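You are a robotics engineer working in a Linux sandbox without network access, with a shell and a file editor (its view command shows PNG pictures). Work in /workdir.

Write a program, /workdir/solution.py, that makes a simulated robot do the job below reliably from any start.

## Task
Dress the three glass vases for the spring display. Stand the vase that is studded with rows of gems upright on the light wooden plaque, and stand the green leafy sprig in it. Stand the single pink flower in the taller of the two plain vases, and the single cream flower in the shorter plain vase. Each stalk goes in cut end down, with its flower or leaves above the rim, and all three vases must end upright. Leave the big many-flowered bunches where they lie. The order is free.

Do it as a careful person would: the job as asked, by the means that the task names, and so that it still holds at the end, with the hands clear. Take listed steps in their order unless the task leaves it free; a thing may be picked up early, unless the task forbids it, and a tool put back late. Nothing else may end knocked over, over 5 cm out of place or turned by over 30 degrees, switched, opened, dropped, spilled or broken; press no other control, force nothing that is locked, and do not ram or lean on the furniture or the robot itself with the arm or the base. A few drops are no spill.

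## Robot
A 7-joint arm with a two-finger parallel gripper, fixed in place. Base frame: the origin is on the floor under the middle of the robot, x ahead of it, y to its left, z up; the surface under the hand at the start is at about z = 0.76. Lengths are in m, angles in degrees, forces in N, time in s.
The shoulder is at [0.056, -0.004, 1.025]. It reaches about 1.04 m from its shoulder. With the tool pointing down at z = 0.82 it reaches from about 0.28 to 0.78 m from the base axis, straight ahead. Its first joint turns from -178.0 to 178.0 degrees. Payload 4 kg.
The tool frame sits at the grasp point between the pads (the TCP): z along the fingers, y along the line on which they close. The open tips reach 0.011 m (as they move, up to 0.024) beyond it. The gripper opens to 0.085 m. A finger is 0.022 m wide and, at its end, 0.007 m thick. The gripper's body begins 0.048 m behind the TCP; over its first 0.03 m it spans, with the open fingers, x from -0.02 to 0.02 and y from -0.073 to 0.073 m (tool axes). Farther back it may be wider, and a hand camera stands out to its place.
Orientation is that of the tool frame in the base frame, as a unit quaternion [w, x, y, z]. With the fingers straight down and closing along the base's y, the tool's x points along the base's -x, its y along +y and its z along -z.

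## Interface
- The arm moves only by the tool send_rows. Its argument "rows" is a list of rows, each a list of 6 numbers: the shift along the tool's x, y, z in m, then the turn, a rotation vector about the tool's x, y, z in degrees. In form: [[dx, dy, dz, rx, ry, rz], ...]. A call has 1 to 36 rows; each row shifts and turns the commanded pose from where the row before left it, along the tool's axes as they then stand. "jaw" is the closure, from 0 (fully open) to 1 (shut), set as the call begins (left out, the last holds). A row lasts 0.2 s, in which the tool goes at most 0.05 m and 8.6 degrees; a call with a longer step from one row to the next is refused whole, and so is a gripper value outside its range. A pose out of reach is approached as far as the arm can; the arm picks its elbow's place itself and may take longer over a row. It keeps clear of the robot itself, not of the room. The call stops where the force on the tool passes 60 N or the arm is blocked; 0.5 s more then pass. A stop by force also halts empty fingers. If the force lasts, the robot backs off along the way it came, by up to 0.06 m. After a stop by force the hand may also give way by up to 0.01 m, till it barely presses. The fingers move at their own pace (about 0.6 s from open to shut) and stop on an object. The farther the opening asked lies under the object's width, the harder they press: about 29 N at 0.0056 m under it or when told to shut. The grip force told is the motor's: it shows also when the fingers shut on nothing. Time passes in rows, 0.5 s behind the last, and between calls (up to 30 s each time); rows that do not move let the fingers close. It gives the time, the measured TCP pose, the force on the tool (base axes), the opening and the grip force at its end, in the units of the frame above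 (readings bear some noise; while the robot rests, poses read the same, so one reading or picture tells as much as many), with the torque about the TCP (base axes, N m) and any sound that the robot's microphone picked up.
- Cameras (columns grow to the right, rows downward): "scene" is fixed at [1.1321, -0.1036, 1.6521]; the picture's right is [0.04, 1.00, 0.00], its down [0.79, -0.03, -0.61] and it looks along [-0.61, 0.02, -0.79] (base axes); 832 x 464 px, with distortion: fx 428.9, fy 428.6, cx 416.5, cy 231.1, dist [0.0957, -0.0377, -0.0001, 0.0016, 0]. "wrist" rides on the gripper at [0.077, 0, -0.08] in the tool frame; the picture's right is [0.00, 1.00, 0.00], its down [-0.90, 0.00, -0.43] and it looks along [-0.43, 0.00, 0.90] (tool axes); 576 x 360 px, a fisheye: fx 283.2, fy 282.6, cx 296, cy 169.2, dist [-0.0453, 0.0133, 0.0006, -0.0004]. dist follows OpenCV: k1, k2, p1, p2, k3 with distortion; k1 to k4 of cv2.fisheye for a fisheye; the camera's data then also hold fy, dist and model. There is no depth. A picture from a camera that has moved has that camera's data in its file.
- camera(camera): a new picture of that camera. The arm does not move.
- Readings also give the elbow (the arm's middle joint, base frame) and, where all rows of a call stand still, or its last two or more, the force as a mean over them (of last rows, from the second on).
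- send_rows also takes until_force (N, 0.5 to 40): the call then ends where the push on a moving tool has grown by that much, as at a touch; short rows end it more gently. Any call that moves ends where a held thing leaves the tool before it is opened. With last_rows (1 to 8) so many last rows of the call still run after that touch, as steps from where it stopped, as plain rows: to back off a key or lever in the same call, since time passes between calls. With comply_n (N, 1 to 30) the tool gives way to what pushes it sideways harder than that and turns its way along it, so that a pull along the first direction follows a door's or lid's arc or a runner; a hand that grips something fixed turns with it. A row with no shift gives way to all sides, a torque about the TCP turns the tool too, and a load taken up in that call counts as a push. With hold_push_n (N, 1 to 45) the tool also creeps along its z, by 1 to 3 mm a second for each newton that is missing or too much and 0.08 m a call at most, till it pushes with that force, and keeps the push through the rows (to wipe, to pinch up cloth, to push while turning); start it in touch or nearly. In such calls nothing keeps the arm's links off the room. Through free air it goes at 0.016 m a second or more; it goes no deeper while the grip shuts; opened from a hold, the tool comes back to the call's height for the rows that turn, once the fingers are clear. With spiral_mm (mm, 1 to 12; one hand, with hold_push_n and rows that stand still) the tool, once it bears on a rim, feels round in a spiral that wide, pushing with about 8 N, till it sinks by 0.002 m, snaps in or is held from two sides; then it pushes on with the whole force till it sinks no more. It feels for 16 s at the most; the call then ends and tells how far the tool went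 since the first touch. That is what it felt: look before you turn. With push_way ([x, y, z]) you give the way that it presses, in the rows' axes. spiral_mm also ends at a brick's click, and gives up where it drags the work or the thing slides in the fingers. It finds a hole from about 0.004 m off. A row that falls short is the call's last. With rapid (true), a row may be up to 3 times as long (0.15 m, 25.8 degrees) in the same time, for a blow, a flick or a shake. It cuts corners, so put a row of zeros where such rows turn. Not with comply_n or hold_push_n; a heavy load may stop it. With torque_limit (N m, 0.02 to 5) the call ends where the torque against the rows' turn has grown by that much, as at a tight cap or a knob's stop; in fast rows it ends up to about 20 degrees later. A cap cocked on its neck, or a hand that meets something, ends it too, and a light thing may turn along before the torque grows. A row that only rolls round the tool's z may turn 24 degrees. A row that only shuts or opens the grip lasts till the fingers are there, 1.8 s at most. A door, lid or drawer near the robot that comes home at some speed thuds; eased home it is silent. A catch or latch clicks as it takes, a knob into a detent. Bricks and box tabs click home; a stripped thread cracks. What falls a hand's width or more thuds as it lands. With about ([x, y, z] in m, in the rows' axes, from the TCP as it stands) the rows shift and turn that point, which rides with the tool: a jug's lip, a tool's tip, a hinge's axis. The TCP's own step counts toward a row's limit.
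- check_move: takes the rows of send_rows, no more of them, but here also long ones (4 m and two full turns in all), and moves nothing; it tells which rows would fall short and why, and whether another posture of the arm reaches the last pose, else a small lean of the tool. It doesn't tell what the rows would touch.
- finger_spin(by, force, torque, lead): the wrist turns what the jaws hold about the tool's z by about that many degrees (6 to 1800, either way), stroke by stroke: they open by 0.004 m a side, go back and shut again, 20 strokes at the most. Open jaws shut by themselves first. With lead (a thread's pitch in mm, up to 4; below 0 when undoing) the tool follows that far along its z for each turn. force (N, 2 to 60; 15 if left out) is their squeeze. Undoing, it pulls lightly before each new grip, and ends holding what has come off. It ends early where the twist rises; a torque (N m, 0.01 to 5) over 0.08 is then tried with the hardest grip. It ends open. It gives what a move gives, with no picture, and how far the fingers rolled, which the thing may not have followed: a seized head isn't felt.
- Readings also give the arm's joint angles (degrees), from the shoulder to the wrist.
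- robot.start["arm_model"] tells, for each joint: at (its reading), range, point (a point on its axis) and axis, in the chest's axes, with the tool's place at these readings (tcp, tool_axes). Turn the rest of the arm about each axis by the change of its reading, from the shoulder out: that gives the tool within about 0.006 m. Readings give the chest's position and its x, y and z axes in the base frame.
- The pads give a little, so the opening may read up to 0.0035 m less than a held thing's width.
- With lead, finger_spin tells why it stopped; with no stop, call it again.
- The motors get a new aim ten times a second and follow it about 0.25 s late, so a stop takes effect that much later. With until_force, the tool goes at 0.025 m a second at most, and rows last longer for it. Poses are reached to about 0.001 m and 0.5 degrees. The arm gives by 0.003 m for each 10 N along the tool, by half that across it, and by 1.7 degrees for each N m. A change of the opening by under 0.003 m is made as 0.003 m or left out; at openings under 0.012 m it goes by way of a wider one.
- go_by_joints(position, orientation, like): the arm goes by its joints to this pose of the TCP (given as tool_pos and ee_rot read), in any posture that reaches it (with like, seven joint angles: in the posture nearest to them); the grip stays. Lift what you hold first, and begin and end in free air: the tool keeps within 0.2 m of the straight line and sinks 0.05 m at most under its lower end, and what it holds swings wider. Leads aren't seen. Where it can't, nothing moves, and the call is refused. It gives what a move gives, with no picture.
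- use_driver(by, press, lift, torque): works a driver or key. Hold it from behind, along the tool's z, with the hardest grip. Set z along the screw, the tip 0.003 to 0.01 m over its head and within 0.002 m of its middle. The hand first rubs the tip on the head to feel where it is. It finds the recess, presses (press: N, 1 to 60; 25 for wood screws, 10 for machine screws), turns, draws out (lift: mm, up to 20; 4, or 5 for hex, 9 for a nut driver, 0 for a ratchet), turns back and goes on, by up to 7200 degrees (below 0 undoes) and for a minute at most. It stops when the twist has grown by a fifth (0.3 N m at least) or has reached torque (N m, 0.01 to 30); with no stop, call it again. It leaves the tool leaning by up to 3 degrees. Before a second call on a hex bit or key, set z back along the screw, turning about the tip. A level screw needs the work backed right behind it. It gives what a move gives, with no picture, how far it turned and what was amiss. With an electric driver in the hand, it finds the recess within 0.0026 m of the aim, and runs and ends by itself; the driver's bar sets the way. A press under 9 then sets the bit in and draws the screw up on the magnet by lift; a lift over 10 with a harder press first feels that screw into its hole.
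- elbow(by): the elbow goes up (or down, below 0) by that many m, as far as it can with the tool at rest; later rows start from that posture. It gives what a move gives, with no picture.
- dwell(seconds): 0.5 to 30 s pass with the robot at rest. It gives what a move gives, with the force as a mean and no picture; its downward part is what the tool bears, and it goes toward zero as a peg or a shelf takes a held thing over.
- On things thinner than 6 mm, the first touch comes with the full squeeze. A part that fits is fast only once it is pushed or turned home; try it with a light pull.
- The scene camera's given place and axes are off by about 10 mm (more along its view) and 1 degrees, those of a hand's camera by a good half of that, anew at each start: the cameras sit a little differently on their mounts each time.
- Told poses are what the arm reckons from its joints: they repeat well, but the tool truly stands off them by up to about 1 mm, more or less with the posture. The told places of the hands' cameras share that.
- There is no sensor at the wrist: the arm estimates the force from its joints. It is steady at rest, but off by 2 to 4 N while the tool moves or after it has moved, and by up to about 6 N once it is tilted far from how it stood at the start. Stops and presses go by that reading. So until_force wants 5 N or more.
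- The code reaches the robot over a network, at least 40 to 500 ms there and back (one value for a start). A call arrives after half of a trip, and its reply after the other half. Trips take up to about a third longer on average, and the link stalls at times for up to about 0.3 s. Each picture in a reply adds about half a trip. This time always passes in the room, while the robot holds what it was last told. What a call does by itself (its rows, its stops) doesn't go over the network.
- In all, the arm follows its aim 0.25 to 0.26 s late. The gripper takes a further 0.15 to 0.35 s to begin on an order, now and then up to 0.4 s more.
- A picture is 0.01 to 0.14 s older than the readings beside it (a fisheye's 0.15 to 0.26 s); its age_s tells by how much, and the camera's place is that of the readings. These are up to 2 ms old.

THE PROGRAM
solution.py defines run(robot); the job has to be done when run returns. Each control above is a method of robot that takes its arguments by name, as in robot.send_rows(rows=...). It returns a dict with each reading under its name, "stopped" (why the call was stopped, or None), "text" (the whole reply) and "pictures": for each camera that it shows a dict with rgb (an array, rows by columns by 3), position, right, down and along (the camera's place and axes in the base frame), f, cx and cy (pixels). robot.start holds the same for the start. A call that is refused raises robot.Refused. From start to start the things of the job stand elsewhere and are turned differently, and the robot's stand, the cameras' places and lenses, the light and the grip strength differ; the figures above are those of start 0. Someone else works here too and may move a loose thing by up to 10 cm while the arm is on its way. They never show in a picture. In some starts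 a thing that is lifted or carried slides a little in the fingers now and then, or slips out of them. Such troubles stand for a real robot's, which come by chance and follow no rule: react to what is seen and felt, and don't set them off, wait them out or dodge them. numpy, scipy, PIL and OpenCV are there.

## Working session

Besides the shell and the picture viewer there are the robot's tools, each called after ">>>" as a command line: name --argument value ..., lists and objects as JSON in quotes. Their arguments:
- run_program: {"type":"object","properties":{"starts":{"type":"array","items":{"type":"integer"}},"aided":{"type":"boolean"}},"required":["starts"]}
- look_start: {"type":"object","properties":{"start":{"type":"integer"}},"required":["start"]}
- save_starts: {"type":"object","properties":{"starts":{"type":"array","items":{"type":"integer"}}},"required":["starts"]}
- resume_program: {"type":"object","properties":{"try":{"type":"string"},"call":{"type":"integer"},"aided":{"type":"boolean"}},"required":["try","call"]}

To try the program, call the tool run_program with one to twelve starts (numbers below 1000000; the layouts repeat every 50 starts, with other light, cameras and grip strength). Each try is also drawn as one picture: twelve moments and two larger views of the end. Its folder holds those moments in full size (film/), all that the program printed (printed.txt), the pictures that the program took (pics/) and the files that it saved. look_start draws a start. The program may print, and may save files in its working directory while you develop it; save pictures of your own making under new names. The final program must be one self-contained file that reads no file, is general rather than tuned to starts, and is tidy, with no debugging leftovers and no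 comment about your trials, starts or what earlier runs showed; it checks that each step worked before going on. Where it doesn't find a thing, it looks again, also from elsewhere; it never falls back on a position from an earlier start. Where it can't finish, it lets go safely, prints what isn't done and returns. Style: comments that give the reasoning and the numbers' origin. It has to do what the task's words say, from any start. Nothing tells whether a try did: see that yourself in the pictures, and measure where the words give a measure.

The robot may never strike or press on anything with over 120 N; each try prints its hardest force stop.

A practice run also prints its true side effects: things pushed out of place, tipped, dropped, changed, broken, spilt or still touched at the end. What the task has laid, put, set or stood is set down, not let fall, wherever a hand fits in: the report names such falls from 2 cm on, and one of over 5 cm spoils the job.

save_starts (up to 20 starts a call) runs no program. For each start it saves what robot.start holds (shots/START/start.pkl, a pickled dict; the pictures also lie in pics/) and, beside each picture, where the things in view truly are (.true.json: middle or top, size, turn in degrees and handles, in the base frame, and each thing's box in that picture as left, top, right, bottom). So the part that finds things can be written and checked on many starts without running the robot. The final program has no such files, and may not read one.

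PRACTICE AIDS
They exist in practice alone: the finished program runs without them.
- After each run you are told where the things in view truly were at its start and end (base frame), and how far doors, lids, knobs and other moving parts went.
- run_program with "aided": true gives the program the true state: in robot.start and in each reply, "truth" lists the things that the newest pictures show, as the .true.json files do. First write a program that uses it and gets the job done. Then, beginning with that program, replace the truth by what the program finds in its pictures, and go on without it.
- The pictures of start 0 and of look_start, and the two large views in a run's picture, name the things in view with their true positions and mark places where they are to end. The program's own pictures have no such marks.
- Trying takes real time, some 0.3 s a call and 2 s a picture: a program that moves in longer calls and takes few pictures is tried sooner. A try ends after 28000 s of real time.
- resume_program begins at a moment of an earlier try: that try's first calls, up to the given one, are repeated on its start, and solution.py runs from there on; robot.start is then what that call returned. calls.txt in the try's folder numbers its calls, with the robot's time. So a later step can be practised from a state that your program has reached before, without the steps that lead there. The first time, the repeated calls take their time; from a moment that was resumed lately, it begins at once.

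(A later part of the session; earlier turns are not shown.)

View /workdir/runs/007_start0/film.png

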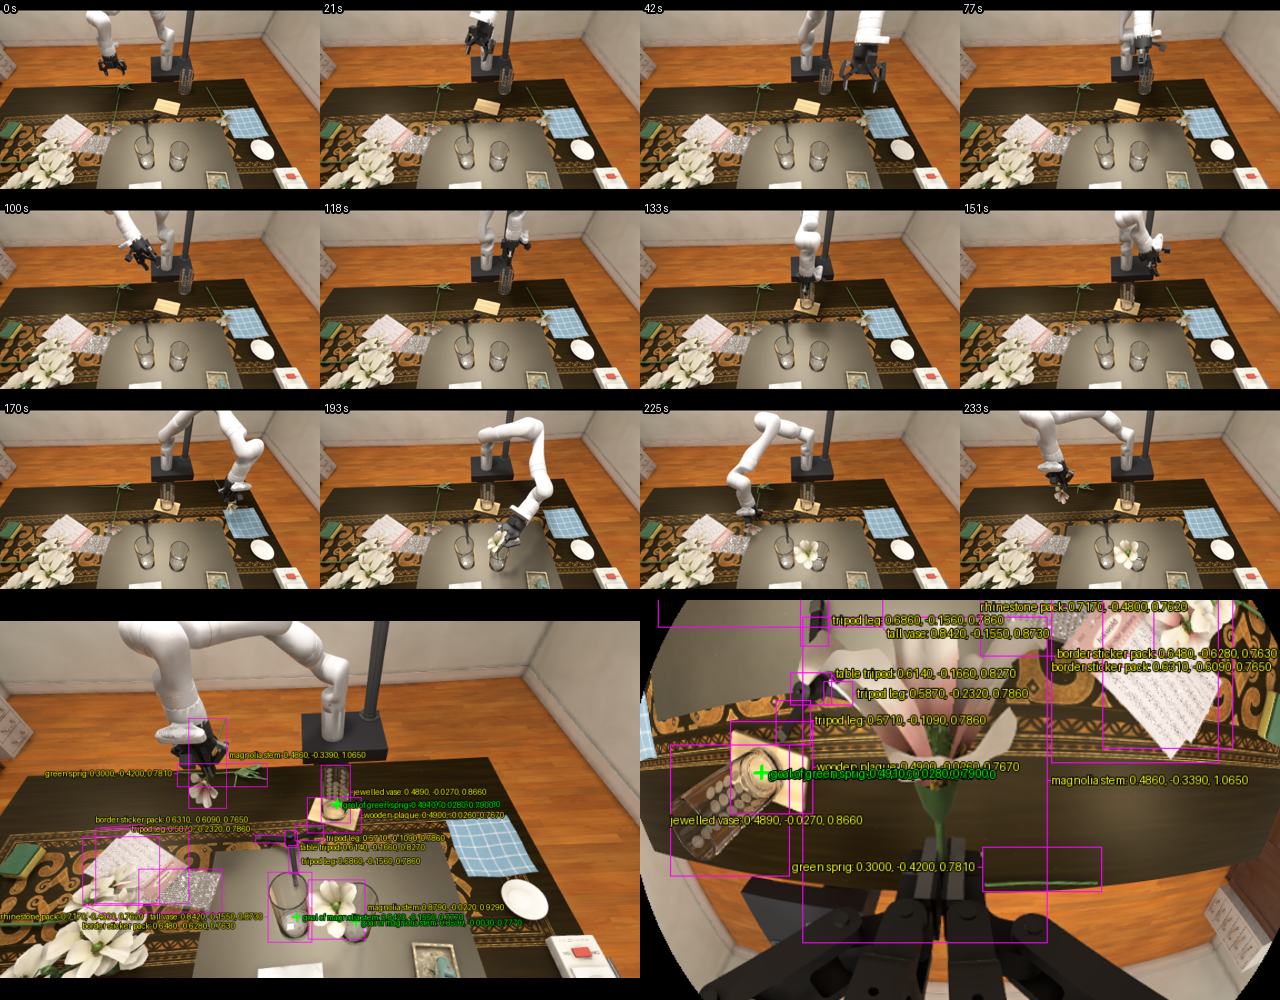

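```bash
cd /workdir && ls && cat build.sh && wc -l parts/*.py && cat parts/00_head.py parts/10_geom.py parts/20_cam.py
```

```text
build.sh
dev_survey.py
dev_tail.py
dv.py
lib.py
mm.py
mont.py
parts
pics
runs
shots
solution.py
start0
t1.py
t2.py
t3.py
t4.py
t5.py
t6.py
t7.py
tab.py
v
#!/bin/bash
# joins the parts; $1 = optional tail with a development run()
cd /workdir; python3 - "$@" <<'P'
import glob,sys
t='\n\n'.join(open(f).read().rstrip()+'\n' for f in sorted(glob.glob('parts/*.py')))
open('lib.py','w').write(t)
if len(sys.argv)>1:
    open('solution.py','w').write(t+('' if sys.argv[1]=='final' else '\n\n'+open(sys.argv[1]).read()))
P
   22 parts/00_head.py
   38 parts/10_geom.py
  160 parts/20_cam.py
  105 parts/30_vases.py
   55 parts/32_plaque.py
  154 parts/34_stems.py
   47 parts/40_kin.py
   43 parts/45_body.py
  148 parts/50_arm.py
  241 parts/60_job.py
 1013 total
import itertools
from dataclasses import dataclass

import cv2
import numpy as np
from scipy import ndimage
from scipy.optimize import least_squares, minimize
from scipy.spatial.transform import Rotation

TABLE = 0.76            # height of the table top (the robot's data)
RIM_RADIUS = 0.0405     # to the middle of the glass: the vases measure 0.084 across
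PLAQUE = (0.16, 0.10, 0.014)
STALK_STEP = 0.002
GEM_PITCH = 0.019
FLOWER_STALK = 0.277
SPRIG_STALK = 0.21
VASE_FLOOR = 0.016
CLUTTER = TABLE + 0.12


def note(*words, **extra):
    pass
# ---------------------------------------------------------------- geometry

UP = np.array([0.0, 0.0, 1.0])


def unit(v):
    v = np.asarray(v, float)
    return v / np.maximum(np.linalg.norm(v, axis=-1, keepdims=True), 1e-12)


def turn(axis, degrees):
    """Rotation matrix about an axis."""
    return Rotation.from_rotvec(unit(axis) * np.radians(degrees)).as_matrix()


def heading(degrees):
    """Level unit vector at that bearing from the base's x."""
    return np.array([np.cos(np.radians(degrees)), np.sin(np.radians(degrees)), 0.0])


def bearing(v):
    return float(np.degrees(np.arctan2(v[1], v[0])))


def gap(a, b):
    """Level distance between two points."""
    return float(np.hypot(a[0] - b[0], a[1] - b[1]))


def at_height(p, z):
    return np.array([p[0], p[1], z], float)


def hand_axes(facing, lean=0.0):
    """Tool axes with the camera's side toward the bearing `facing` and the fingers
    swung that way by `lean` from straight down (90: level, camera on top)."""
    down = np.column_stack([heading(facing), -heading(facing + 90), -UP])
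    return turn(down[:, 1], lean) @ down
# ---------------------------------------------------------------- cameras

class View:
    """One picture with its lens. `mount` is a correction (shift in m, rotation vector
    in rad, camera axes) that all pictures of one camera share."""

    def __init__(self, picture, mount):
        self.rgb = np.ascontiguousarray(picture["rgb"][..., :3])
        self.lens = picture
        self.fisheye = picture.get("model") == "fisheye"
        self.told_place = np.array(picture["position"], float)
        self.told_axes = np.column_stack([picture[k] for k in ("right", "down", "along")])
        self.mount = mount
        self.cache = {}
        rows, columns = np.indices(self.rgb.shape[:2])
        self.clear = np.full(rows.shape, 255, np.uint8)
        if self.fisheye:                               # its picture goes black 60 degrees off the axis
            self.clear[np.hypot(columns - picture["cx"], rows - picture["cy"]) > 0.98 * picture["f"]] = 0

    @property
    def place(self):
        return self.told_place + self.told_axes @ self.mount[:3]

    @property
    def axes(self):
        return self.told_axes @ Rotation.from_rotvec(self.mount[3:]).as_matrix()

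    def project(self, points):
        """Pixels of base-frame points; -1 for those the lens cannot see."""
        c = (np.asarray(points, float) - self.place) @ self.axes
        x, y, z = c[..., 0], c[..., 1], c[..., 2]
        k = list(self.lens.get("dist", [])) + [0.0] * 5
        if self.fisheye:
            r = np.maximum(np.hypot(x, y), 1e-9)
            t = np.arctan2(r, z)
            s = t * (1 + t**2 * (k[0] + t**2 * (k[1] + t**2 * (k[2] + t**2 * k[3])))) / r
            u, v, seen = x * s, y * s, t < 1.4
        else:
            x, y = x / np.maximum(z, 1e-6), y / np.maximum(z, 1e-6)
            seen = (z > 0) & (x * x + y * y < 1.6)     # beyond, the polynomial folds back
            x, y = np.where(seen, x, 0), np.where(seen, y, 0)
            r2 = x * x + y * y
            s = 1 + r2 * (k[0] + r2 * (k[1] + r2 * k[4]))
            u = x * s + 2 * k[2] * x * y + k[3] * (r2 + 2 * x * x)
            v = y * s + k[2] * (r2 + 2 * y * y) + 2 * k[3] * x * y
        f = self.lens["f"]
        px = np.stack([u * f + self.lens["cx"], v * self.lens.get("fy", f) + self.lens["cy"]], -1)
        return np.where(seen[..., None], px, -1.0)

    def camera_rays(self, pixels):
        """Unit rays through the pixels, in the camera's axes."""
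        f = self.lens["f"]
        K = np.array([[f, 0, self.lens["cx"]], [0, self.lens.get("fy", f), self.lens["cy"]], [0, 0, 1]])
        px = np.asarray(pixels, float).reshape(-1, 1, 2)
        undistort = cv2.fisheye.undistortPoints if self.fisheye else cv2.undistortPoints
        flat = undistort(px, K, np.array(self.lens.get("dist", [0.0] * 4), float)).reshape(-1, 2)
        return unit(np.column_stack([flat, np.ones(len(flat))]))

    def hit(self, rays, z):
        """Where rays (camera axes) meet the level z."""
        d, o = rays @ self.axes.T, self.place
        return o + d * ((z - o[2]) / np.minimum(d[:, 2], -1e-3))[:, None]

    def sample(self, image, points):
        """An image of this view read off at base-frame points (a 2-D array of them)."""
        px = self.project(points).astype(np.float32)
        return cv2.remap(image, px[..., 0], px[..., 1], cv2.INTER_LINEAR)

    def sees(self, points):
        """Whether points lie in the picture and are not behind the robot."""
        return self.sample(self.clear, points) > 254

    def hide(self, points):
        """Mark the outline of these points as blocked by the robot."""
        px = self.project(points)
        px = px[(px != -1).any(1)]
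        if len(px) > 2:
            cv2.fillConvexPoly(self.clear, cv2.convexHull(np.clip(px, -4000, 4000).astype(np.int32)), 0)


class Grid:
    """Square raster over the table; rows run along x, columns along y."""

    def __init__(self, centre, half, step):
        self.step, self.n = step, 2 * int(round(half / step)) + 1
        self.corner = np.asarray(centre, float)[:2] - step * (self.n // 2)

    def place(self, cells, z):
        xy = self.corner + self.step * np.asarray(cells, float)
        return np.concatenate([xy, np.broadcast_to(z, xy.shape[:-1])[..., None]], -1)

    def cells(self, points):
        return (np.asarray(points)[..., :2] - self.corner) / self.step

    def level(self, z):
        return self.place(np.stack(np.indices((self.n, self.n)), -1), z)


def matches(first, second, grid, reach):
    """Cells that show the same spot in two top-down pictures, by patch correlation."""
    (a, a_ok, corners), (b, b_ok, _) = first, second
    half, found = 10, []
    far = half + reach
    for i, j in corners:
        if min(i, j) < far or max(i, j) >= grid.n - far or not b_ok[i, j]:
            continue
        score = cv2.matchTemplate(b[i - far:i + far + 1, j - far:j + far + 1],
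                                  a[i - half:i + half + 1, j - half:j + half + 1], cv2.TM_CCOEFF_NORMED)
        u, v = np.unravel_index(score.argmax(), score.shape)
        if score[u, v] < 0.75 or min(u, v) == 0 or max(u, v) == 2 * reach:
            continue
        fine = [0.5 * (lo - hi) / min(lo + hi - 2 * score[u, v], -1e-6) for lo, hi in
                ((score[u - 1, v], score[u + 1, v]), (score[u, v - 1], score[u, v + 1]))]
        found.append([i, j, i + u - reach + fine[0], j + v - reach + fine[1]])
    return np.array(found).reshape(-1, 2, 2)


def calibrate(views, centre):
    """Correct both cameras' mounts in place, so that the flat pattern on the table falls
    on the same spots from all views. The hand's known moves fix the frame. Returns the
    number of spots that agree, for the wrist and for the scene camera."""
    grid = Grid(centre, 0.75, 0.0025)
    level = grid.level(TABLE)
    mounts = [next(v.mount for v in views if v.fisheye == kind) for kind in (True, False)]
    spread = np.array([0.006] * 3 + [0.011] * 3 + [0.012] * 3 + [0.018] * 3)   # the told errors
    agree = [0, 0]
    for wrist_reach, scene_reach in ((10, 26), (4, 8), (3, 3)):
        flats = []
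        for view in views:
            grey = np.log(view.sample(cv2.cvtColor(view.rgb, cv2.COLOR_RGB2GRAY), level) + np.float32(25))
            grey = cv2.GaussianBlur(grey, (0, 0), 0.8)
            steep = unit(view.place - level)[..., 2] > 0.55
            ok = cv2.erode((view.sees(level) & steep).astype(np.uint8), np.ones((23, 23), np.uint8))
            corners = cv2.goodFeaturesToTrack(grey, 160, 0.02, 12, mask=ok, blockSize=9)
            flats.append((grey, ok, [] if corners is None else corners[:, 0, ::-1].astype(int)))
        pairs = []
        for a, b in itertools.combinations(range(len(views)), 2):
            if not (views[a].fisheye or views[b].fisheye):
                continue
            reach = wrist_reach if views[a].fisheye and views[b].fisheye else scene_reach
            cells = matches(flats[a], flats[b], grid, reach)
            if len(cells):
                pairs.append([(views[k], views[k].camera_rays(views[k].project(grid.place(cells[:, n], TABLE))))
                              for n, k in enumerate((a, b))])
        if not pairs:
            break

        def misses(x):
            mounts[0][:], mounts[1][:] = x[:6], x[6:]
            return [(va.hit(ra, TABLE) - vb.hit(rb, TABLE))[:, :2] for (va, ra), (vb, rb) in pairs]

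        x = np.concatenate(mounts)
        for scale in (0.02, 0.006, 0.002, 0.001):   # ever stricter: raised things and the floor drop out
            if scale <= scene_reach * grid.step:
                x = least_squares(lambda x: np.append(np.vstack(misses(x)), 0.001 * x / spread), x,
                                  loss="cauchy", f_scale=scale, x_scale=spread, max_nfev=12).x
        agree = [0, 0]
        for ((va, _), (vb, _)), miss in zip(pairs, misses(x)):
            agree[not (va.fisheye and vb.fisheye)] += int((np.linalg.norm(miss, axis=1) < 0.002).sum())
    return agree
```

```bash
cd /workdir && cat parts/30_vases.py parts/32_plaque.py parts/34_stems.py
```

```text
# ---------------------------------------------------------------- finding the vases

@dataclass
class Vase:
    rim: np.ndarray         # middle of the rim
    score: float            # how clearly the rim showed, 0 to 1
    stem: object = None     # the stem that stands in it


def line_field(view):
    """Thin lines in a picture, light or dark (clear glass shows either way): per pixel
    their strength, capped at 1, times cos and sin of twice the angle of their normal."""
    if "lines" not in view.cache:
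        grey = np.log(view.rgb.astype(np.float32) + 30)
        yy, xx, xy = (ndimage.gaussian_filter(grey, (1.2, 1.2, 0), order=(*o, 0)) for o in ((2, 0), (0, 2), (1, 1)))
        field = (np.sign(xx + yy) * np.stack([xx - yy, 2 * xy])).mean(3).transpose(1, 2, 0)
        size = np.linalg.norm(field, axis=2, keepdims=True)
        grain = np.percentile(size[view.clear > 0], 30)
        field = field / np.sqrt(size**2 + (4 * grain)**2)
        view.cache["lines"] = np.ascontiguousarray(field * (view.clear[..., None] > 0), np.float32)
    return view.cache["lines"]


def rim_support(view, rims, n=48):
    """For rims with these middles: the mean of the line field along them, and the share in view."""
    angles = np.arange(n) * 2 * np.pi / n
    ring = RIM_RADIUS * np.column_stack([np.cos(angles), np.sin(angles), np.zeros(n)])
    px = view.project(rims[:, None] + ring).astype(np.float32)
    along = unit(np.roll(px, -1, 1) - np.roll(px, 1, 1))
    field = cv2.remap(line_field(view), px[..., 0], px[..., 1], cv2.INTER_LINEAR)
    seen = cv2.remap(view.clear, px[..., 0], px[..., 1], cv2.INTER_LINEAR) > 254
    fit = field[..., 0] * (along[..., 1]**2 - along[..., 0]**2) - field[..., 1] * 2 * along[..., 0] * along[..., 1]
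    steep = np.clip(4 * (unit(view.place - rims)[:, 2] - 0.3), 0, 1)     # seen edge-on, a rim tells little
    return steep * (fit * seen).mean(1), steep * seen.mean(1)


def rim_score(views, rims):
    support, share = np.array([rim_support(view, rims) for view in views]).transpose(1, 0, 2)
    return support.sum(0) / (share.sum(0) + 0.15 * len(views))    # a glimpse in one view of many counts less


def rim_votes(views, grid, z):
    """rim_score for a whole raster at one height, roughly, as a convolution."""
    level = grid.level(z)
    k = int(RIM_RADIUS / grid.step) + 3
    i, j = np.mgrid[-k:k + 1, -k:k + 1] * grid.step
    ring = np.exp(-0.5 * ((np.hypot(i, j) - RIM_RADIUS) / (0.5 * grid.step))**2)
    ring /= ring.sum()
    total, share = np.zeros(level.shape[:2], complex), np.zeros(level.shape[:2])
    for view in views:
        px = view.project(level).astype(np.float32)
        field = cv2.remap(line_field(view), px[..., 0], px[..., 1], cv2.INTER_LINEAR)
        field = field[..., 0] + 1j * field[..., 1]
        normal = np.sqrt(field)
        on_table = [d[..., 0] * normal.real + d[..., 1] * normal.imag for d in np.gradient(px, axis=(0, 1))]
        weight = np.clip(4 * (unit(view.place - level)[..., 2] - 0.3), 0, 1)
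        total += weight * np.abs(field) * np.exp(2j * np.arctan2(on_table[1], on_table[0]))
        share += weight * (cv2.remap(view.clear, px[..., 0], px[..., 1], cv2.INTER_LINEAR) > 254)
    twice = 2 * np.arctan2(j, i)
    votes = cv2.filter2D(total.real.copy(), -1, ring * np.cos(twice)) + cv2.filter2D(total.imag.copy(), -1, ring * np.sin(twice))
    return votes / (cv2.filter2D(share, -1, ring) + 0.15 * len(views))


def fit_rim(views, rim, rise):
    """The best rim near this one; its height may change by up to about `rise`."""
    for step in (0.002, 0.001, 0.0005):
        lifts = np.arange(-4, 5) * rise / 6 * step / 0.002 if rise else [0]
        trials = rim + np.array(list(itertools.product(np.arange(-3, 4) * step, np.arange(-3, 4) * step, lifts)))
        scores = rim_score(views, trials)
        rim = trials[scores.argmax()]
    return Vase(rim, float(scores.max()))


def find_vases(views, centre, half, heights, count):
    """The clearest rims within `half` of the centre, best first. Only at its true height
    does a rim fall on one circle from all views, which sets it off from the table's pattern."""
    grid = Grid(centre, half + RIM_RADIUS, 0.0025)
    votes = np.array([rim_votes(views, grid, z) for z in heights])
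    best, level = votes.max(0), grid.level(0.0)
    rise = 0.012 if len(heights) > 1 else 0
    vases = []
    for _ in range(count):
        i, j = np.unravel_index(best.argmax(), best.shape)
        vases.append(fit_rim(views, at_height(level[i, j], heights[votes[:, i, j].argmax()]), rise))
        best[np.linalg.norm(level - level[i, j], axis=2) < 2 * RIM_RADIUS] = -1
    return sorted(vases, key=lambda vase: -vase.score)


def gem_rows(views, vase):
    """How strongly the wall is beaded from foot to rim, and the bearing of the beaded side.
    Plain glass only has streaks along its height; what shows through it differs by view."""
    angle, z = np.meshgrid(np.arange(0, 360, 3.0), np.arange(0.018, 0.113, 0.001))
    out = np.stack([np.cos(np.radians(angle)), np.sin(np.radians(angle)), 0 * z], -1)
    wall = at_height(vase.rim, TABLE) + out * (0.038 + 0.027 * z)[..., None] + z[..., None] * UP
    waves = np.exp(2j * np.pi * z[:, 0] / GEM_PITCH)
    total, weights = 0, 0.3
    for view in views:
        grey = np.log(view.sample(cv2.cvtColor(view.rgb, cv2.COLOR_RGB2GRAY), wall) + np.float32(30))
        ripple = grey - ndimage.gaussian_filter1d(grey, 7, axis=0)
        ripple /= np.sqrt(ndimage.uniform_filter1d(ripple**2, 19, axis=0) + 0.02**2)
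        weight = view.sees(wall).all(0) * (unit(view.place - wall) * out).sum(-1).mean(0)**2
        total, weights = total + weight * np.abs(waves @ ripple / len(z))**2, weights + weight
    beads = total / weights
    side = ndimage.uniform_filter1d(beads, 40, mode="wrap")     # the gems cover a third of the round
    return float(side.max()), float(angle[0, side.argmax()])
# ---------------------------------------------------------------- finding the plaque

def blend(views, image_of, points):
    """Mean over the views of an image made from each, at these points; near and steep views count most."""
    total, weights = 0, 0
    for view in views:
        ray = view.place - points
        distance = np.linalg.norm(ray, axis=-1)
        weight = view.sees(points) * view.lens["f"] * np.maximum(ray[..., 2], 0) / distance**2
        total, weights = total + weight * view.sample(image_of(view), points), weights + weight
    return (total / (weights + 20)).astype(np.float32)      # a usual view weighs about 400


def cached(make):
    """Keeps the image that is made from a view with that view."""
    def image_of(view):
        if make not in view.cache:
            view.cache[make] = make(view).astype(np.float32)
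        return view.cache[make]
    return image_of


def log_colours(view):
    return np.log(cv2.GaussianBlur(view.rgb.astype(np.float32), (0, 0), 0.7) + 15).transpose(2, 0, 1)


def ramp(x, low, high):
    return np.clip((x - low) / (high - low), 0, 1)


@cached
def wood(view):
    """Light wood: bright and yellowish. The floor and the cloth's gold are redder, the marble is white."""
    r, g, b = log_colours(view)
    return ramp(g, np.log(105), np.log(140)) * ramp(g - r, -0.34, -0.24) * ramp(g - b, 0.05, 0.16)


def find_plaque(views, centre, half):
    """Middle and bearing of the best plaque-sized patch of light wood, and how well it fits (0 to 1)."""
    angles, result = np.arange(0, 180, 6.0), None
    for step in (0.005, 0.0015):
        grid = Grid(centre, half + 0.11, step)
        flat = blend(views, wood, grid.level(TABLE + PLAQUE[2]))
        k = int(0.11 / step)
        offsets = np.stack([*np.mgrid[-k:k + 1, -k:k + 1] * step, np.zeros((2 * k + 1,) * 2)], -1)
        fits = []
        for angle in angles:
            beyond = np.maximum(np.abs(offsets @ heading(angle)) - PLAQUE[0] / 2,
                                np.abs(offsets @ heading(angle + 90)) - PLAQUE[1] / 2)
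            inside, around = beyond < 0, (beyond >= 0) & (beyond < 0.015)
            fits.append(cv2.filter2D(flat, -1, inside / inside.sum() - around / around.sum())[k:-k, k:-k])
        a, i, j = np.unravel_index(np.argmax(fits), np.shape(fits))
        result = grid.place([i + k, j + k], TABLE + PLAQUE[2]), float(angles[a]), float(fits[a][i, j])
        centre, half, angles = result[0], 0.01, result[1] + np.arange(-6, 7, 2.0)
    return result
# ---------------------------------------------------------------- finding the stems

@dataclass
class Stem:
    kind: str               # "pink", "cream" or "sprig"
    stalk: np.ndarray       # points of the bare stalk, STALK_STEP apart, from the cut end on
    score: float
    info: object = None

    def at(self, length):
        """Point of the stalk that far from the cut end, and the stalk's way there."""
        i = int(np.clip(round(length / STALK_STEP), 1, len(self.stalk) - 1))
        return self.stalk[i], unit(self.stalk[i] - self.stalk[i - 1])

    @property
    def length(self):
        return STALK_STEP * (len(self.stalk) - 1)


@cached
def green(view):
    """Green above both red and blue, counted from the picture's own greys to undo its colour cast."""
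    r, g, b = log_colours(view)
    excess = g - np.maximum(r, b)
    return np.clip(excess - min(np.percentile(excess[view.clear > 0], 88), 0.05), 0, 0.4)


@cached
def pale(view):
    """Petals: light and with little colour."""
    r, g, b = log_colours(view)
    return ramp(g, np.log(85), np.log(125)) * ramp(b - r, -0.65, -0.45) * ramp(r - b, -0.15, -0.05) * ramp(r - g, -0.12, -0.06)


@cached
def rosy(view):
    """Pink has less green than lies halfway between its red and blue; cream has more."""
    r, g, b = log_colours(view)
    return pale(view) * np.clip(r + b - 2 * g, -0.3, 0.3)


def stalk_seeds(views, centre, half, count):
    """Point and bearing of the clearest 0.12 m pieces of thin green line, low over the table."""
    grid = Grid(centre, half, 0.003)
    heights = TABLE + np.array([0.005, 0.015, 0.025, 0.035])
    disc = cv2.getStructuringElement(cv2.MORPH_ELLIPSE, (7, 7))
    thin = np.array([cv2.morphologyEx(blend(views, green, grid.level(z)), cv2.MORPH_TOPHAT, disc) for z in heights])
    offsets = np.stack([*np.mgrid[-22:23, -22:23] * grid.step, np.zeros((45, 45))], -1)
    angles, lines = np.arange(0, 180, 5.0), []
    for angle in angles:
        across = offsets @ heading(angle + 90) / 0.002
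        bar = (np.abs(offsets @ heading(angle)) < 0.06) * np.exp(-0.5 * across**2)
        sides = (np.abs(offsets @ heading(angle)) < 0.06) * np.exp(-0.5 * (np.abs(across) - 7)**2)
        lines.append([cv2.filter2D(np.minimum(flat, 0.15), -1, bar / bar.sum() - sides / sides.sum()) for flat in thin])
    lines = np.array(lines)
    best, level, seeds = lines.max((0, 1)), grid.level(0.0), []
    while len(seeds) < count and best.max() > 0.025:
        i, j = np.unravel_index(best.argmax(), best.shape)
        a, h = np.unravel_index(lines[..., i, j].argmax(), lines.shape[:2])
        seeds.append((at_height(level[i, j], heights[h]), angles[a]))
        off = level - level[i, j]
        best[(np.abs(off @ heading(angles[a])) < 0.16) & (np.abs(off @ heading(angles[a] + 90)) < 0.025)] = 0
    return seeds


def trace_stalk(views, seed, angle):
    """Follow a stalk both ways from a seed. It is a parabola in plan and in height; each view
    shows it a little aside, and least squares turns that into its place and height.
    Returns the curve, which runs on beyond the ends, the ends' indices, and its contrast."""
    ahead, aside = heading(angle), heading(angle + 90)
    s, t = np.arange(-0.40, 0.40, STALK_STEP), np.arange(-0.016, 0.0161, 0.001)
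    powers = np.column_stack([s**0, s / 0.1, (s / 0.1)**2])
    ridge = np.exp(-0.5 * (np.arange(-9, 10) / 3)**2) * (1 - (np.arange(-9, 10) / 3)**2)
    stiffness = np.diag([0, 0, 0.05, 0.02, 0.03, 0.6])     # weak pull toward straight and level
    shape, middle = np.zeros(6), len(s) // 2
    first, last = middle - 25, middle + 25
    for _ in range(7):
        curve = seed + np.outer(s, ahead) + np.outer(powers @ shape[:3], aside) + np.outer(powers @ shape[3:], UP)
        strip = curve[:, None] + t[:, None] * aside
        rows, targets = [stiffness], [-stiffness @ shape]
        for view in views:
            response = ndimage.convolve1d(view.sample(green(view), strip), ridge, axis=1)[first:last, 6:-6]
            ray = curve[first:last] - view.place
            offset, slant = t[6:-6][response.argmax(1)], (ray @ aside) / np.minimum(ray[:, 2], -0.05)
            weight = (view.sees(strip)[first:last].all(1) * np.clip(response.max(1), 0, 0.5)
                      / (1 + (offset / 0.005)**2) / (1 + slant**2))[:, None]
            rows.append(weight * np.hstack([powers[first:last], -slant[:, None] * powers[first:last]]))
            targets.append(weight[:, 0] * offset)
        shape += np.linalg.lstsq(np.vstack(rows), np.concatenate(targets), rcond=None)[0]
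        flat = blend(views, green, strip)
        bare = flat[:, 14:19].mean(1) - np.maximum(flat[:, 6:10].mean(1), flat[:, 23:27].mean(1))
        contrast = float(np.median(bare[first:last]))
        gain = np.minimum(bare / max(contrast, 0.01), 0.8) - 0.35
        first = max(middle - int(np.cumsum(gain[middle::-1]).argmax()), first - 25, 60)
        last = min(middle + int(np.cumsum(gain[middle:]).argmax()), last + 25, len(s) - 61)
        if last - first < 30:
            break
    return curve, first, last, contrast


def crown(views, curve, end):
    """What lies beyond index `end` of a curve: a thickening (calyx or fork), petals, leaves,
    the petals' pinkness, and more petals around them than a single flower has."""
    ahead = unit(curve[end] - curve[end - 10])
    aside = unit(np.cross(UP, ahead))

    def patch(image_of, near, far, half, rise=0.0):
        s, t = np.meshgrid(np.arange(near, far, 0.002), np.arange(-half, half + 0.001, 0.002))
        return blend(views, image_of, curve[end] + s[..., None] * ahead + t[..., None] * aside + rise * UP)

    return dict(thick=(patch(green, 0.002, 0.022, 0.012) > 0.06).mean(),
                petals=patch(pale, 0.03, 0.06, 0.02, 0.015).mean(),
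                leaves=(patch(green, 0.03, 0.10, 0.03, 0.005) > 0.08).mean(),
                pink=np.percentile(patch(rosy, 0.02, 0.055, 0.02, 0.015), 85),
                bunch=patch(pale, 0.0, 0.16, 0.09, 0.03).mean())


def find_stems(views, centre, half):
    """The single flowers and the sprig that lie within `half` of the centre, clearest first."""
    stems = []
    for seed, angle in stalk_seeds(views, centre, half, 9):
        if any(np.linalg.norm((stem.stalk - seed)[:, :2], axis=1).min() < 0.025 for stem in stems):
            continue
        curve, first, last, contrast = trace_stalk(views, seed, angle)
        if (last - first) * STALK_STEP < 0.16 or contrast < 0.06:
            continue
        ends = [(curve, first, last), (curve[::-1], len(curve) - 1 - last, len(curve) - 1 - first)]
        crowns = [crown(views, line, end) for line, _, end in ends]
        # A cut end that points at something pale is told from a flower by the calyx and the rise to it.
        flowers = [c["petals"] > 0.35 and c["leaves"] < 0.3 and line[end, 2] > line[start, 2] + 0.012
                   and (end - start) * STALK_STEP > 0.23 for c, (line, start, end) in zip(crowns, ends)]
        sprigs = [c["thick"] > 0.5 and c["leaves"] > 0.3 for c in crowns]
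        if any(flowers):
            k = flowers.index(True)
            kind, longest = "pink" if crowns[k]["pink"] > -0.01 else "cream", FLOWER_STALK
        elif any(sprigs):
            k = int(np.argmax([c["thick"] * c["leaves"] for c in crowns]))
            kind, longest = "sprig", SPRIG_STALK
        else:
            continue
        line, start, end = ends[k]
        if (end - start) * STALK_STEP > longest + 0.015:      # the trace ran on into a neighbour's leaf
            start = end - int(longest / STALK_STEP)
        stems.append(Stem(kind, line[start:end + 1], contrast, crowns[k]))
    return stems


def stalk_shows(view, stem):
    """Whether each 2 cm of the stalk that this view can see is still green there."""
    aside = unit(np.cross(UP, stem.stalk[-1] - stem.stalk[0]))
    strip = stem.stalk[3:-3, None] + np.arange(-0.005, 0.0051, 0.001)[:, None] * aside
    seen = view.sees(strip).all(1)
    along = view.sample(green(view), strip).max(1)[seen]
    return len(along) > 25 and ndimage.uniform_filter1d(along, 10).min() > 0.3 * stem.score
```

```bash
cd /workdir && cat parts/40_kin.py parts/45_body.py parts/50_arm.py
```

```text
# ---------------------------------------------------------------- the arm's kinematics

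class Kinematics:
    """Forward and inverse kinematics from robot.start["arm_model"], for many postures at once."""

    def __init__(self, start):
        model = start["arm_model"]
        origin, chest = np.array(start["chest position"]), np.array(start["chest axes"])
        self.zero = np.array(model["at"], float)
        self.low, self.high = np.array(model["range"], float).T
        self.points = origin + np.array(model["point"]) @ chest
        self.axes = unit(np.array(model["axis"]) @ chest)
        self.tcp = origin + np.array(model["tcp"]) @ chest
        self.tool = Rotation.from_matrix((np.array(model["tool_axes"]) @ chest).T).as_matrix()

    def forward(self, q):
        """TCP, tool axes, and each joint's point and axis, for rows of joint angles."""
        change = np.radians(np.atleast_2d(q) - self.zero)
        R, t = np.tile(np.eye(3), (len(change), 1, 1)), np.zeros((len(change), 3))
        points, axes = [], []
        for j, (point, axis) in enumerate(zip(self.points, self.axes)):
            points.append(R @ point + t)
            axes.append(R @ axis)
            R = R @ Rotation.from_rotvec(change[:, j, None] * axis).as_matrix()
            t = points[-1] - R @ point
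        return R @ self.tcp + t, R @ self.tool, np.stack(points, 1), np.stack(axes, 1)

    def inverse(self, p, R, seeds, rounds=40):
        """Damped least squares from each seed; the postures and which of them reach the pose."""
        q = np.array(np.atleast_2d(seeds), float)
        for _ in range(rounds + 1):
            tcp, tool, points, axes = self.forward(q)
            twist = Rotation.from_matrix(R @ tool.transpose(0, 2, 1)).as_rotvec()
            miss = np.hstack([p - tcp, 0.3 * twist])          # 0.3 m: wrist to TCP
            reached = np.linalg.norm(miss, axis=1) < 5e-4
            if reached.all():
                break
            J = np.concatenate([np.cross(axes, tcp[:, None] - points), 0.3 * axes], 2)
            JJ = J.transpose(0, 2, 1) @ J + 2e-4 * np.eye(6)
            step = np.degrees(J @ np.linalg.solve(JJ, miss[..., None]))[..., 0]
            step *= np.minimum(1, 25 / np.maximum(np.abs(step).max(1, keepdims=True), 1e-9))
            q = np.where(reached[:, None], q, np.clip(q + step, self.low, self.high))
        return q, reached

    def margin(self, q):
        """Degrees to the nearest end of a joint's range."""
        return np.minimum(q - self.low, self.high - q).min(-1)
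def box(xs, ys, zs):
    """Points over a box: enough of them that its outline stays true through a fisheye."""
    return np.array(list(itertools.product(*(np.linspace(*ends, 4) for ends in (xs, ys, zs)))))


def finger_boxes(width):
    """Pads and links as the wrist camera sees them (tool axes), with 3 mm to spare."""
    tip, y = 0.027 - 0.013 * (width / 0.085) ** 2, width / 2
    parts = [box((-0.014, 0.014), (y - 0.004, y + 0.016), (tip - 0.045, tip)),
             box((-0.022, 0.022), (y - 0.004, y + 0.036), (tip - 0.06, tip - 0.036)),
             box((-0.022, 0.022), (0.3 * y, y + 0.036), (-0.06, tip - 0.056))]
    return parts + [part * [1, -1, 1] for part in parts]


# Balls (x, y, z, radius; tool axes) that wrap the hand: fingers, their links, the box on its
# back, the two cameras, and the barrel up to the wrist. Measured in the scene camera's picture.
HAND = np.array([(0, 0.025, 0.005, 0.018), (0, -0.025, 0.005, 0.018), (0, 0.05, -0.045, 0.025),
                 (0, -0.05, -0.045, 0.025), (-0.035, 0, -0.09, 0.03), (0.08, 0, -0.095, 0.028),
                 (0.055, 0, -0.15, 0.045)] + [(0, 0, -z, 0.048) for z in np.arange(0.11, 0.32, 0.05)])
NO_LOAD = np.zeros((0, 4))
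MAST = (-0.06, 0.17, 0.035, 2.0)        # the robot's own camera mast: x, y, radius, top


def body_balls(kin, q, load):
    """Middles and radii of balls round the upper arm (5), the forearm (4), the hand and its load."""
    tcp, tool, joints, _ = kin.forward(q)
    carried = np.vstack([HAND, load])
    upper = [joints[:, 1] + s * (joints[:, 3] - joints[:, 1]) for s in np.linspace(0, 1, 5)]
    fore = [joints[:, 3] + s * (joints[:, 5] - joints[:, 3]) for s in np.linspace(0.2, 0.8, 4)]
    middles = np.concatenate([np.stack(upper + fore, 1), tcp[:, None] + carried[:, :3] @ tool.transpose(0, 2, 1)], 1)
    return middles, np.append(np.full(9, 0.06), carried[:, 3])


def clearance(kin, q, load, posts, floor):
    """For each posture, the least room to upright cylinders (x, y, radius, top), to the
    level `floor`, and between the hand with its load and the robot's own upper arm."""
    middles, radii = body_balls(kin, q, load)
    room = (middles[:, 5:, 2] - radii[5:] - floor).min(1)
    for x, y, radius, top in [MAST, *posts]:
        out, over = np.hypot(middles[..., 0] - x, middles[..., 1] - y) - radius, middles[..., 2] - top
        room = np.minimum(room, (np.hypot(np.maximum(out, 0), np.maximum(over, 0)) - radii).min(1))
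    apart = np.linalg.norm(middles[:, 9:, None] - middles[:, None, :3], axis=3) - radii[9:, None] - 0.06
    return np.minimum(room, apart.min((1, 2)))
# ---------------------------------------------------------------- moving

class Setback(Exception):
    """A step did not work out; the job looks again and tries anew."""


class Arm:
    """The robot's controls in base-frame terms, with the last readings."""

    def __init__(self, robot):
        self.robot = robot
        self.kin = Kinematics(robot.start)
        self.mounts = {"wrist": np.zeros(6), "scene": np.zeros(6)}
        self.random = np.random.default_rng(0)
        self.load = NO_LOAD         # balls round what the hand holds, tool axes
        self.holding = False
        self.read(robot.start)
        eye = View(robot.start["pictures"]["wrist"], self.mounts["wrist"])
        self.eye_place, self.eye_axes = self.R.T @ (eye.place - self.p), self.R.T @ eye.axes

    def read(self, reply):
        w, x, y, z = reply["ee_rot"]
        self.p, self.R = np.array(reply["tool_pos"], float), Rotation.from_quat([x, y, z, w]).as_matrix()
        self.q = np.array(reply["joint angles"], float)
        self.width = reply["gripper_width"]
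        self.force = np.array(reply["contact_force"], float)
        if self.holding and self.width < 0.0015:
            self.holding, self.load = False, NO_LOAD
            raise Setback("it slipped out of the fingers")
        return reply["stopped"]

    def view(self, camera):
        """A new picture, with the robot's own parts marked."""
        view = View(self.robot.camera(camera=camera)["pictures"][camera], self.mounts[camera])
        if camera == "wrist":
            for part in finger_boxes(self.width):
                view.hide(self.p + part @ self.R.T)
        else:
            middles, radii = body_balls(self.kin, self.q, NO_LOAD)
            ball = unit(box((-1, 1), (-1, 1), (-1, 1)))
            for middle, radius in zip(middles[0], radii):
                view.hide(middle + radius * ball)
        return view

    def jaw(self, opening):
        return self.read(self.robot.send_rows(rows=[[0.0] * 6] * 4, jaw=float(np.clip(1 - opening / 0.085, 0, 1))))

    def line(self, p, R=None, speed=0.15, **options):
        """Straight to a pose; returns why it stopped early, or None."""
        R = self.R if R is None else R
        for _ in range(12):
            shift, twist = p - self.p, Rotation.from_matrix(self.R.T @ R).as_rotvec(degrees=True)
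            n = int(max(np.linalg.norm(shift) / (0.2 * speed), np.linalg.norm(twist) / 5)) + 1
            steps = Rotation.from_rotvec(np.outer(np.arange(min(n, 36)), twist / n), degrees=True).as_matrix()
            rows = [[*map(float, (self.R @ step).T @ shift / n), *map(float, twist / n)] for step in steps]
            stopped = self.read(self.robot.send_rows(rows=rows, **options))
            if stopped or n <= 36:
                return stopped
        return "fell short"

    def glide(self, p, R=None, speed=0.15, **options):
        """A straight move that has to arrive."""
        stopped = self.line(p, R, speed, **options)
        if not stopped and np.linalg.norm(p - self.p) > 0.002:
            stopped = self.line(p, R, speed, **options)
        if stopped or np.linalg.norm(p - self.p) > 0.006:
            raise Setback(f"a straight move did not arrive ({stopped})")

    def choose(self, options, posts, floor, least=0.008):
        """Options are (cost, poses): the first pose is reached by the joints, the rest in straight
        lines. Returns (poses, first posture) for those that the arm can follow, best first."""
        seeds, owner = [], []
        for k, (_, poses) in enumerate(options):
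            wrist = poses[0][0] - 0.31 * poses[0][1][:, 2]
            toward = bearing(wrist - self.kin.points[1])
            seeds += [self.q] + [[toward + swing, 30, swing, 80, 0, bend, roll] for swing, bend, roll in
                                 ((0, 60, 0), (0, -50, 0), (0, 60, 120), (0, 60, -120), (40, 30, 0), (-40, 30, 0))]
            owner += [k] * 7
        q, owner = np.array(seeds, float), np.array(owner)
        good, room, margin, first = np.ones(len(q), bool), np.full(len(q), 1.0), np.full(len(q), 180.0), None
        for n in range(len(options[0][1])):
            p, R = (np.array([poses[n][i] for _, poses in options])[owner] for i in (0, 1))
            live, before = np.flatnonzero(good), q.copy()
            if not len(live):
                return []
            q[live], good[live] = self.kin.inverse(p[live], R[live], q[live])
            first, before = (q.copy(), q) if first is None else (first, before)
            good &= np.abs(q - before).max(1) < 60
            for posture in (q, (q + before) / 2):
                room = np.minimum(room, clearance(self.kin, posture, self.load, posts, floor))
            margin = np.minimum(margin, self.kin.margin(q))
        elbow = self.kin.forward(first)[2][:, 3, 2]
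        good &= (room > least) & (margin > 5) & (elbow > TABLE + 0.35)
        cost = (np.array([c for c, _ in options])[owner] + np.linalg.norm(first - self.q, axis=1) / 200
                + np.maximum(25 - margin, 0) / 15 + np.maximum(0.06 - room, 0) * 40 + np.abs(first[:, 2]) / 150)
        order = [k for k in np.argsort(cost) if good[k]]
        return [(options[owner[k]][1], first[k]) for k in order]

    def route(self, goal, posts):
        """Postures from here to the goal whose joins keep clear, through a random one if need be."""
        def room(a, b):
            steps = a[:, None] + np.linspace(0, 1, 16)[:, None] * (b - a)[:, None]
            return clearance(self.kin, steps.reshape(-1, 7), self.load, posts, CLUTTER).reshape(len(a), -1).min(1)

        ends = np.array([self.q, goal])
        wanted = min(0.05, clearance(self.kin, ends, self.load, posts, CLUTTER).min() - 0.004)
        if room(ends[:1], ends[1:])[0] > wanted:
            return [goal]
        for spread in (12, 25, 40, 60):
            via = self.q + self.random.uniform(0.2, 0.8, (150, 1)) * (goal - self.q) + self.random.normal(0, spread, (150, 7))
            via = np.clip(via, self.kin.low + 8, self.kin.high - 8)
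            fine = np.minimum(*(room(np.tile(end, (150, 1)), via) for end in ends)) > wanted
            if fine.any():
                length = np.linalg.norm(via[:, None] - ends, axis=2).sum(1)
                return [via[np.where(fine, length, np.inf).argmin()], goal]
        return None

    def travel(self, choices, posts):
        """Go to the first of choose()'s results that can be reached; returns its poses. Short
        hops keep go_by_joints on the path that was checked."""
        for poses, goal in choices[:8]:
            try:
                for target in self.route(goal, posts) or []:
                    hops = int(np.abs((target - self.q) * [1, 1, 1, 1, 0.7, 1, 0.5]).max() / 40) + 1
                    for q in np.linspace(self.q, target, hops + 1)[1:]:
                        p, R = (part[0] for part in self.kin.forward(q)[:2])
                        x, y, z, w = map(float, Rotation.from_matrix(R).as_quat())
                        stopped = self.read(self.robot.go_by_joints(position=p.tolist(), orientation=[w, x, y, z], like=q.tolist()))
                        if stopped:
                            raise Setback(f"the arm was stopped on its way ({stopped})")
            except self.robot.Refused as refusal:
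                note("refused", refusal)
                continue
            if np.linalg.norm(self.p - poses[0][0]) < 0.01:
                return poses
        raise Setback("found no clear way there")

    def eye_options(self, target, offset):
        """Hand poses that put the wrist camera at target + offset, looking at the target: any
        roll will do. The target sits 12 degrees above the picture's middle, clear of the fingers."""
        along = unit(-offset)
        right = unit(np.cross(along, UP + [0.01, 0, 0]))
        options = []
        for roll in range(0, 360, 30):
            axes = turn(along, roll) @ np.column_stack([right, np.cross(along, right), along])
            R = axes @ turn([1, 0, 0], -12) @ self.eye_axes.T
            options.append((0.0, [(target + offset - R @ self.eye_place, R)]))
        return options
```

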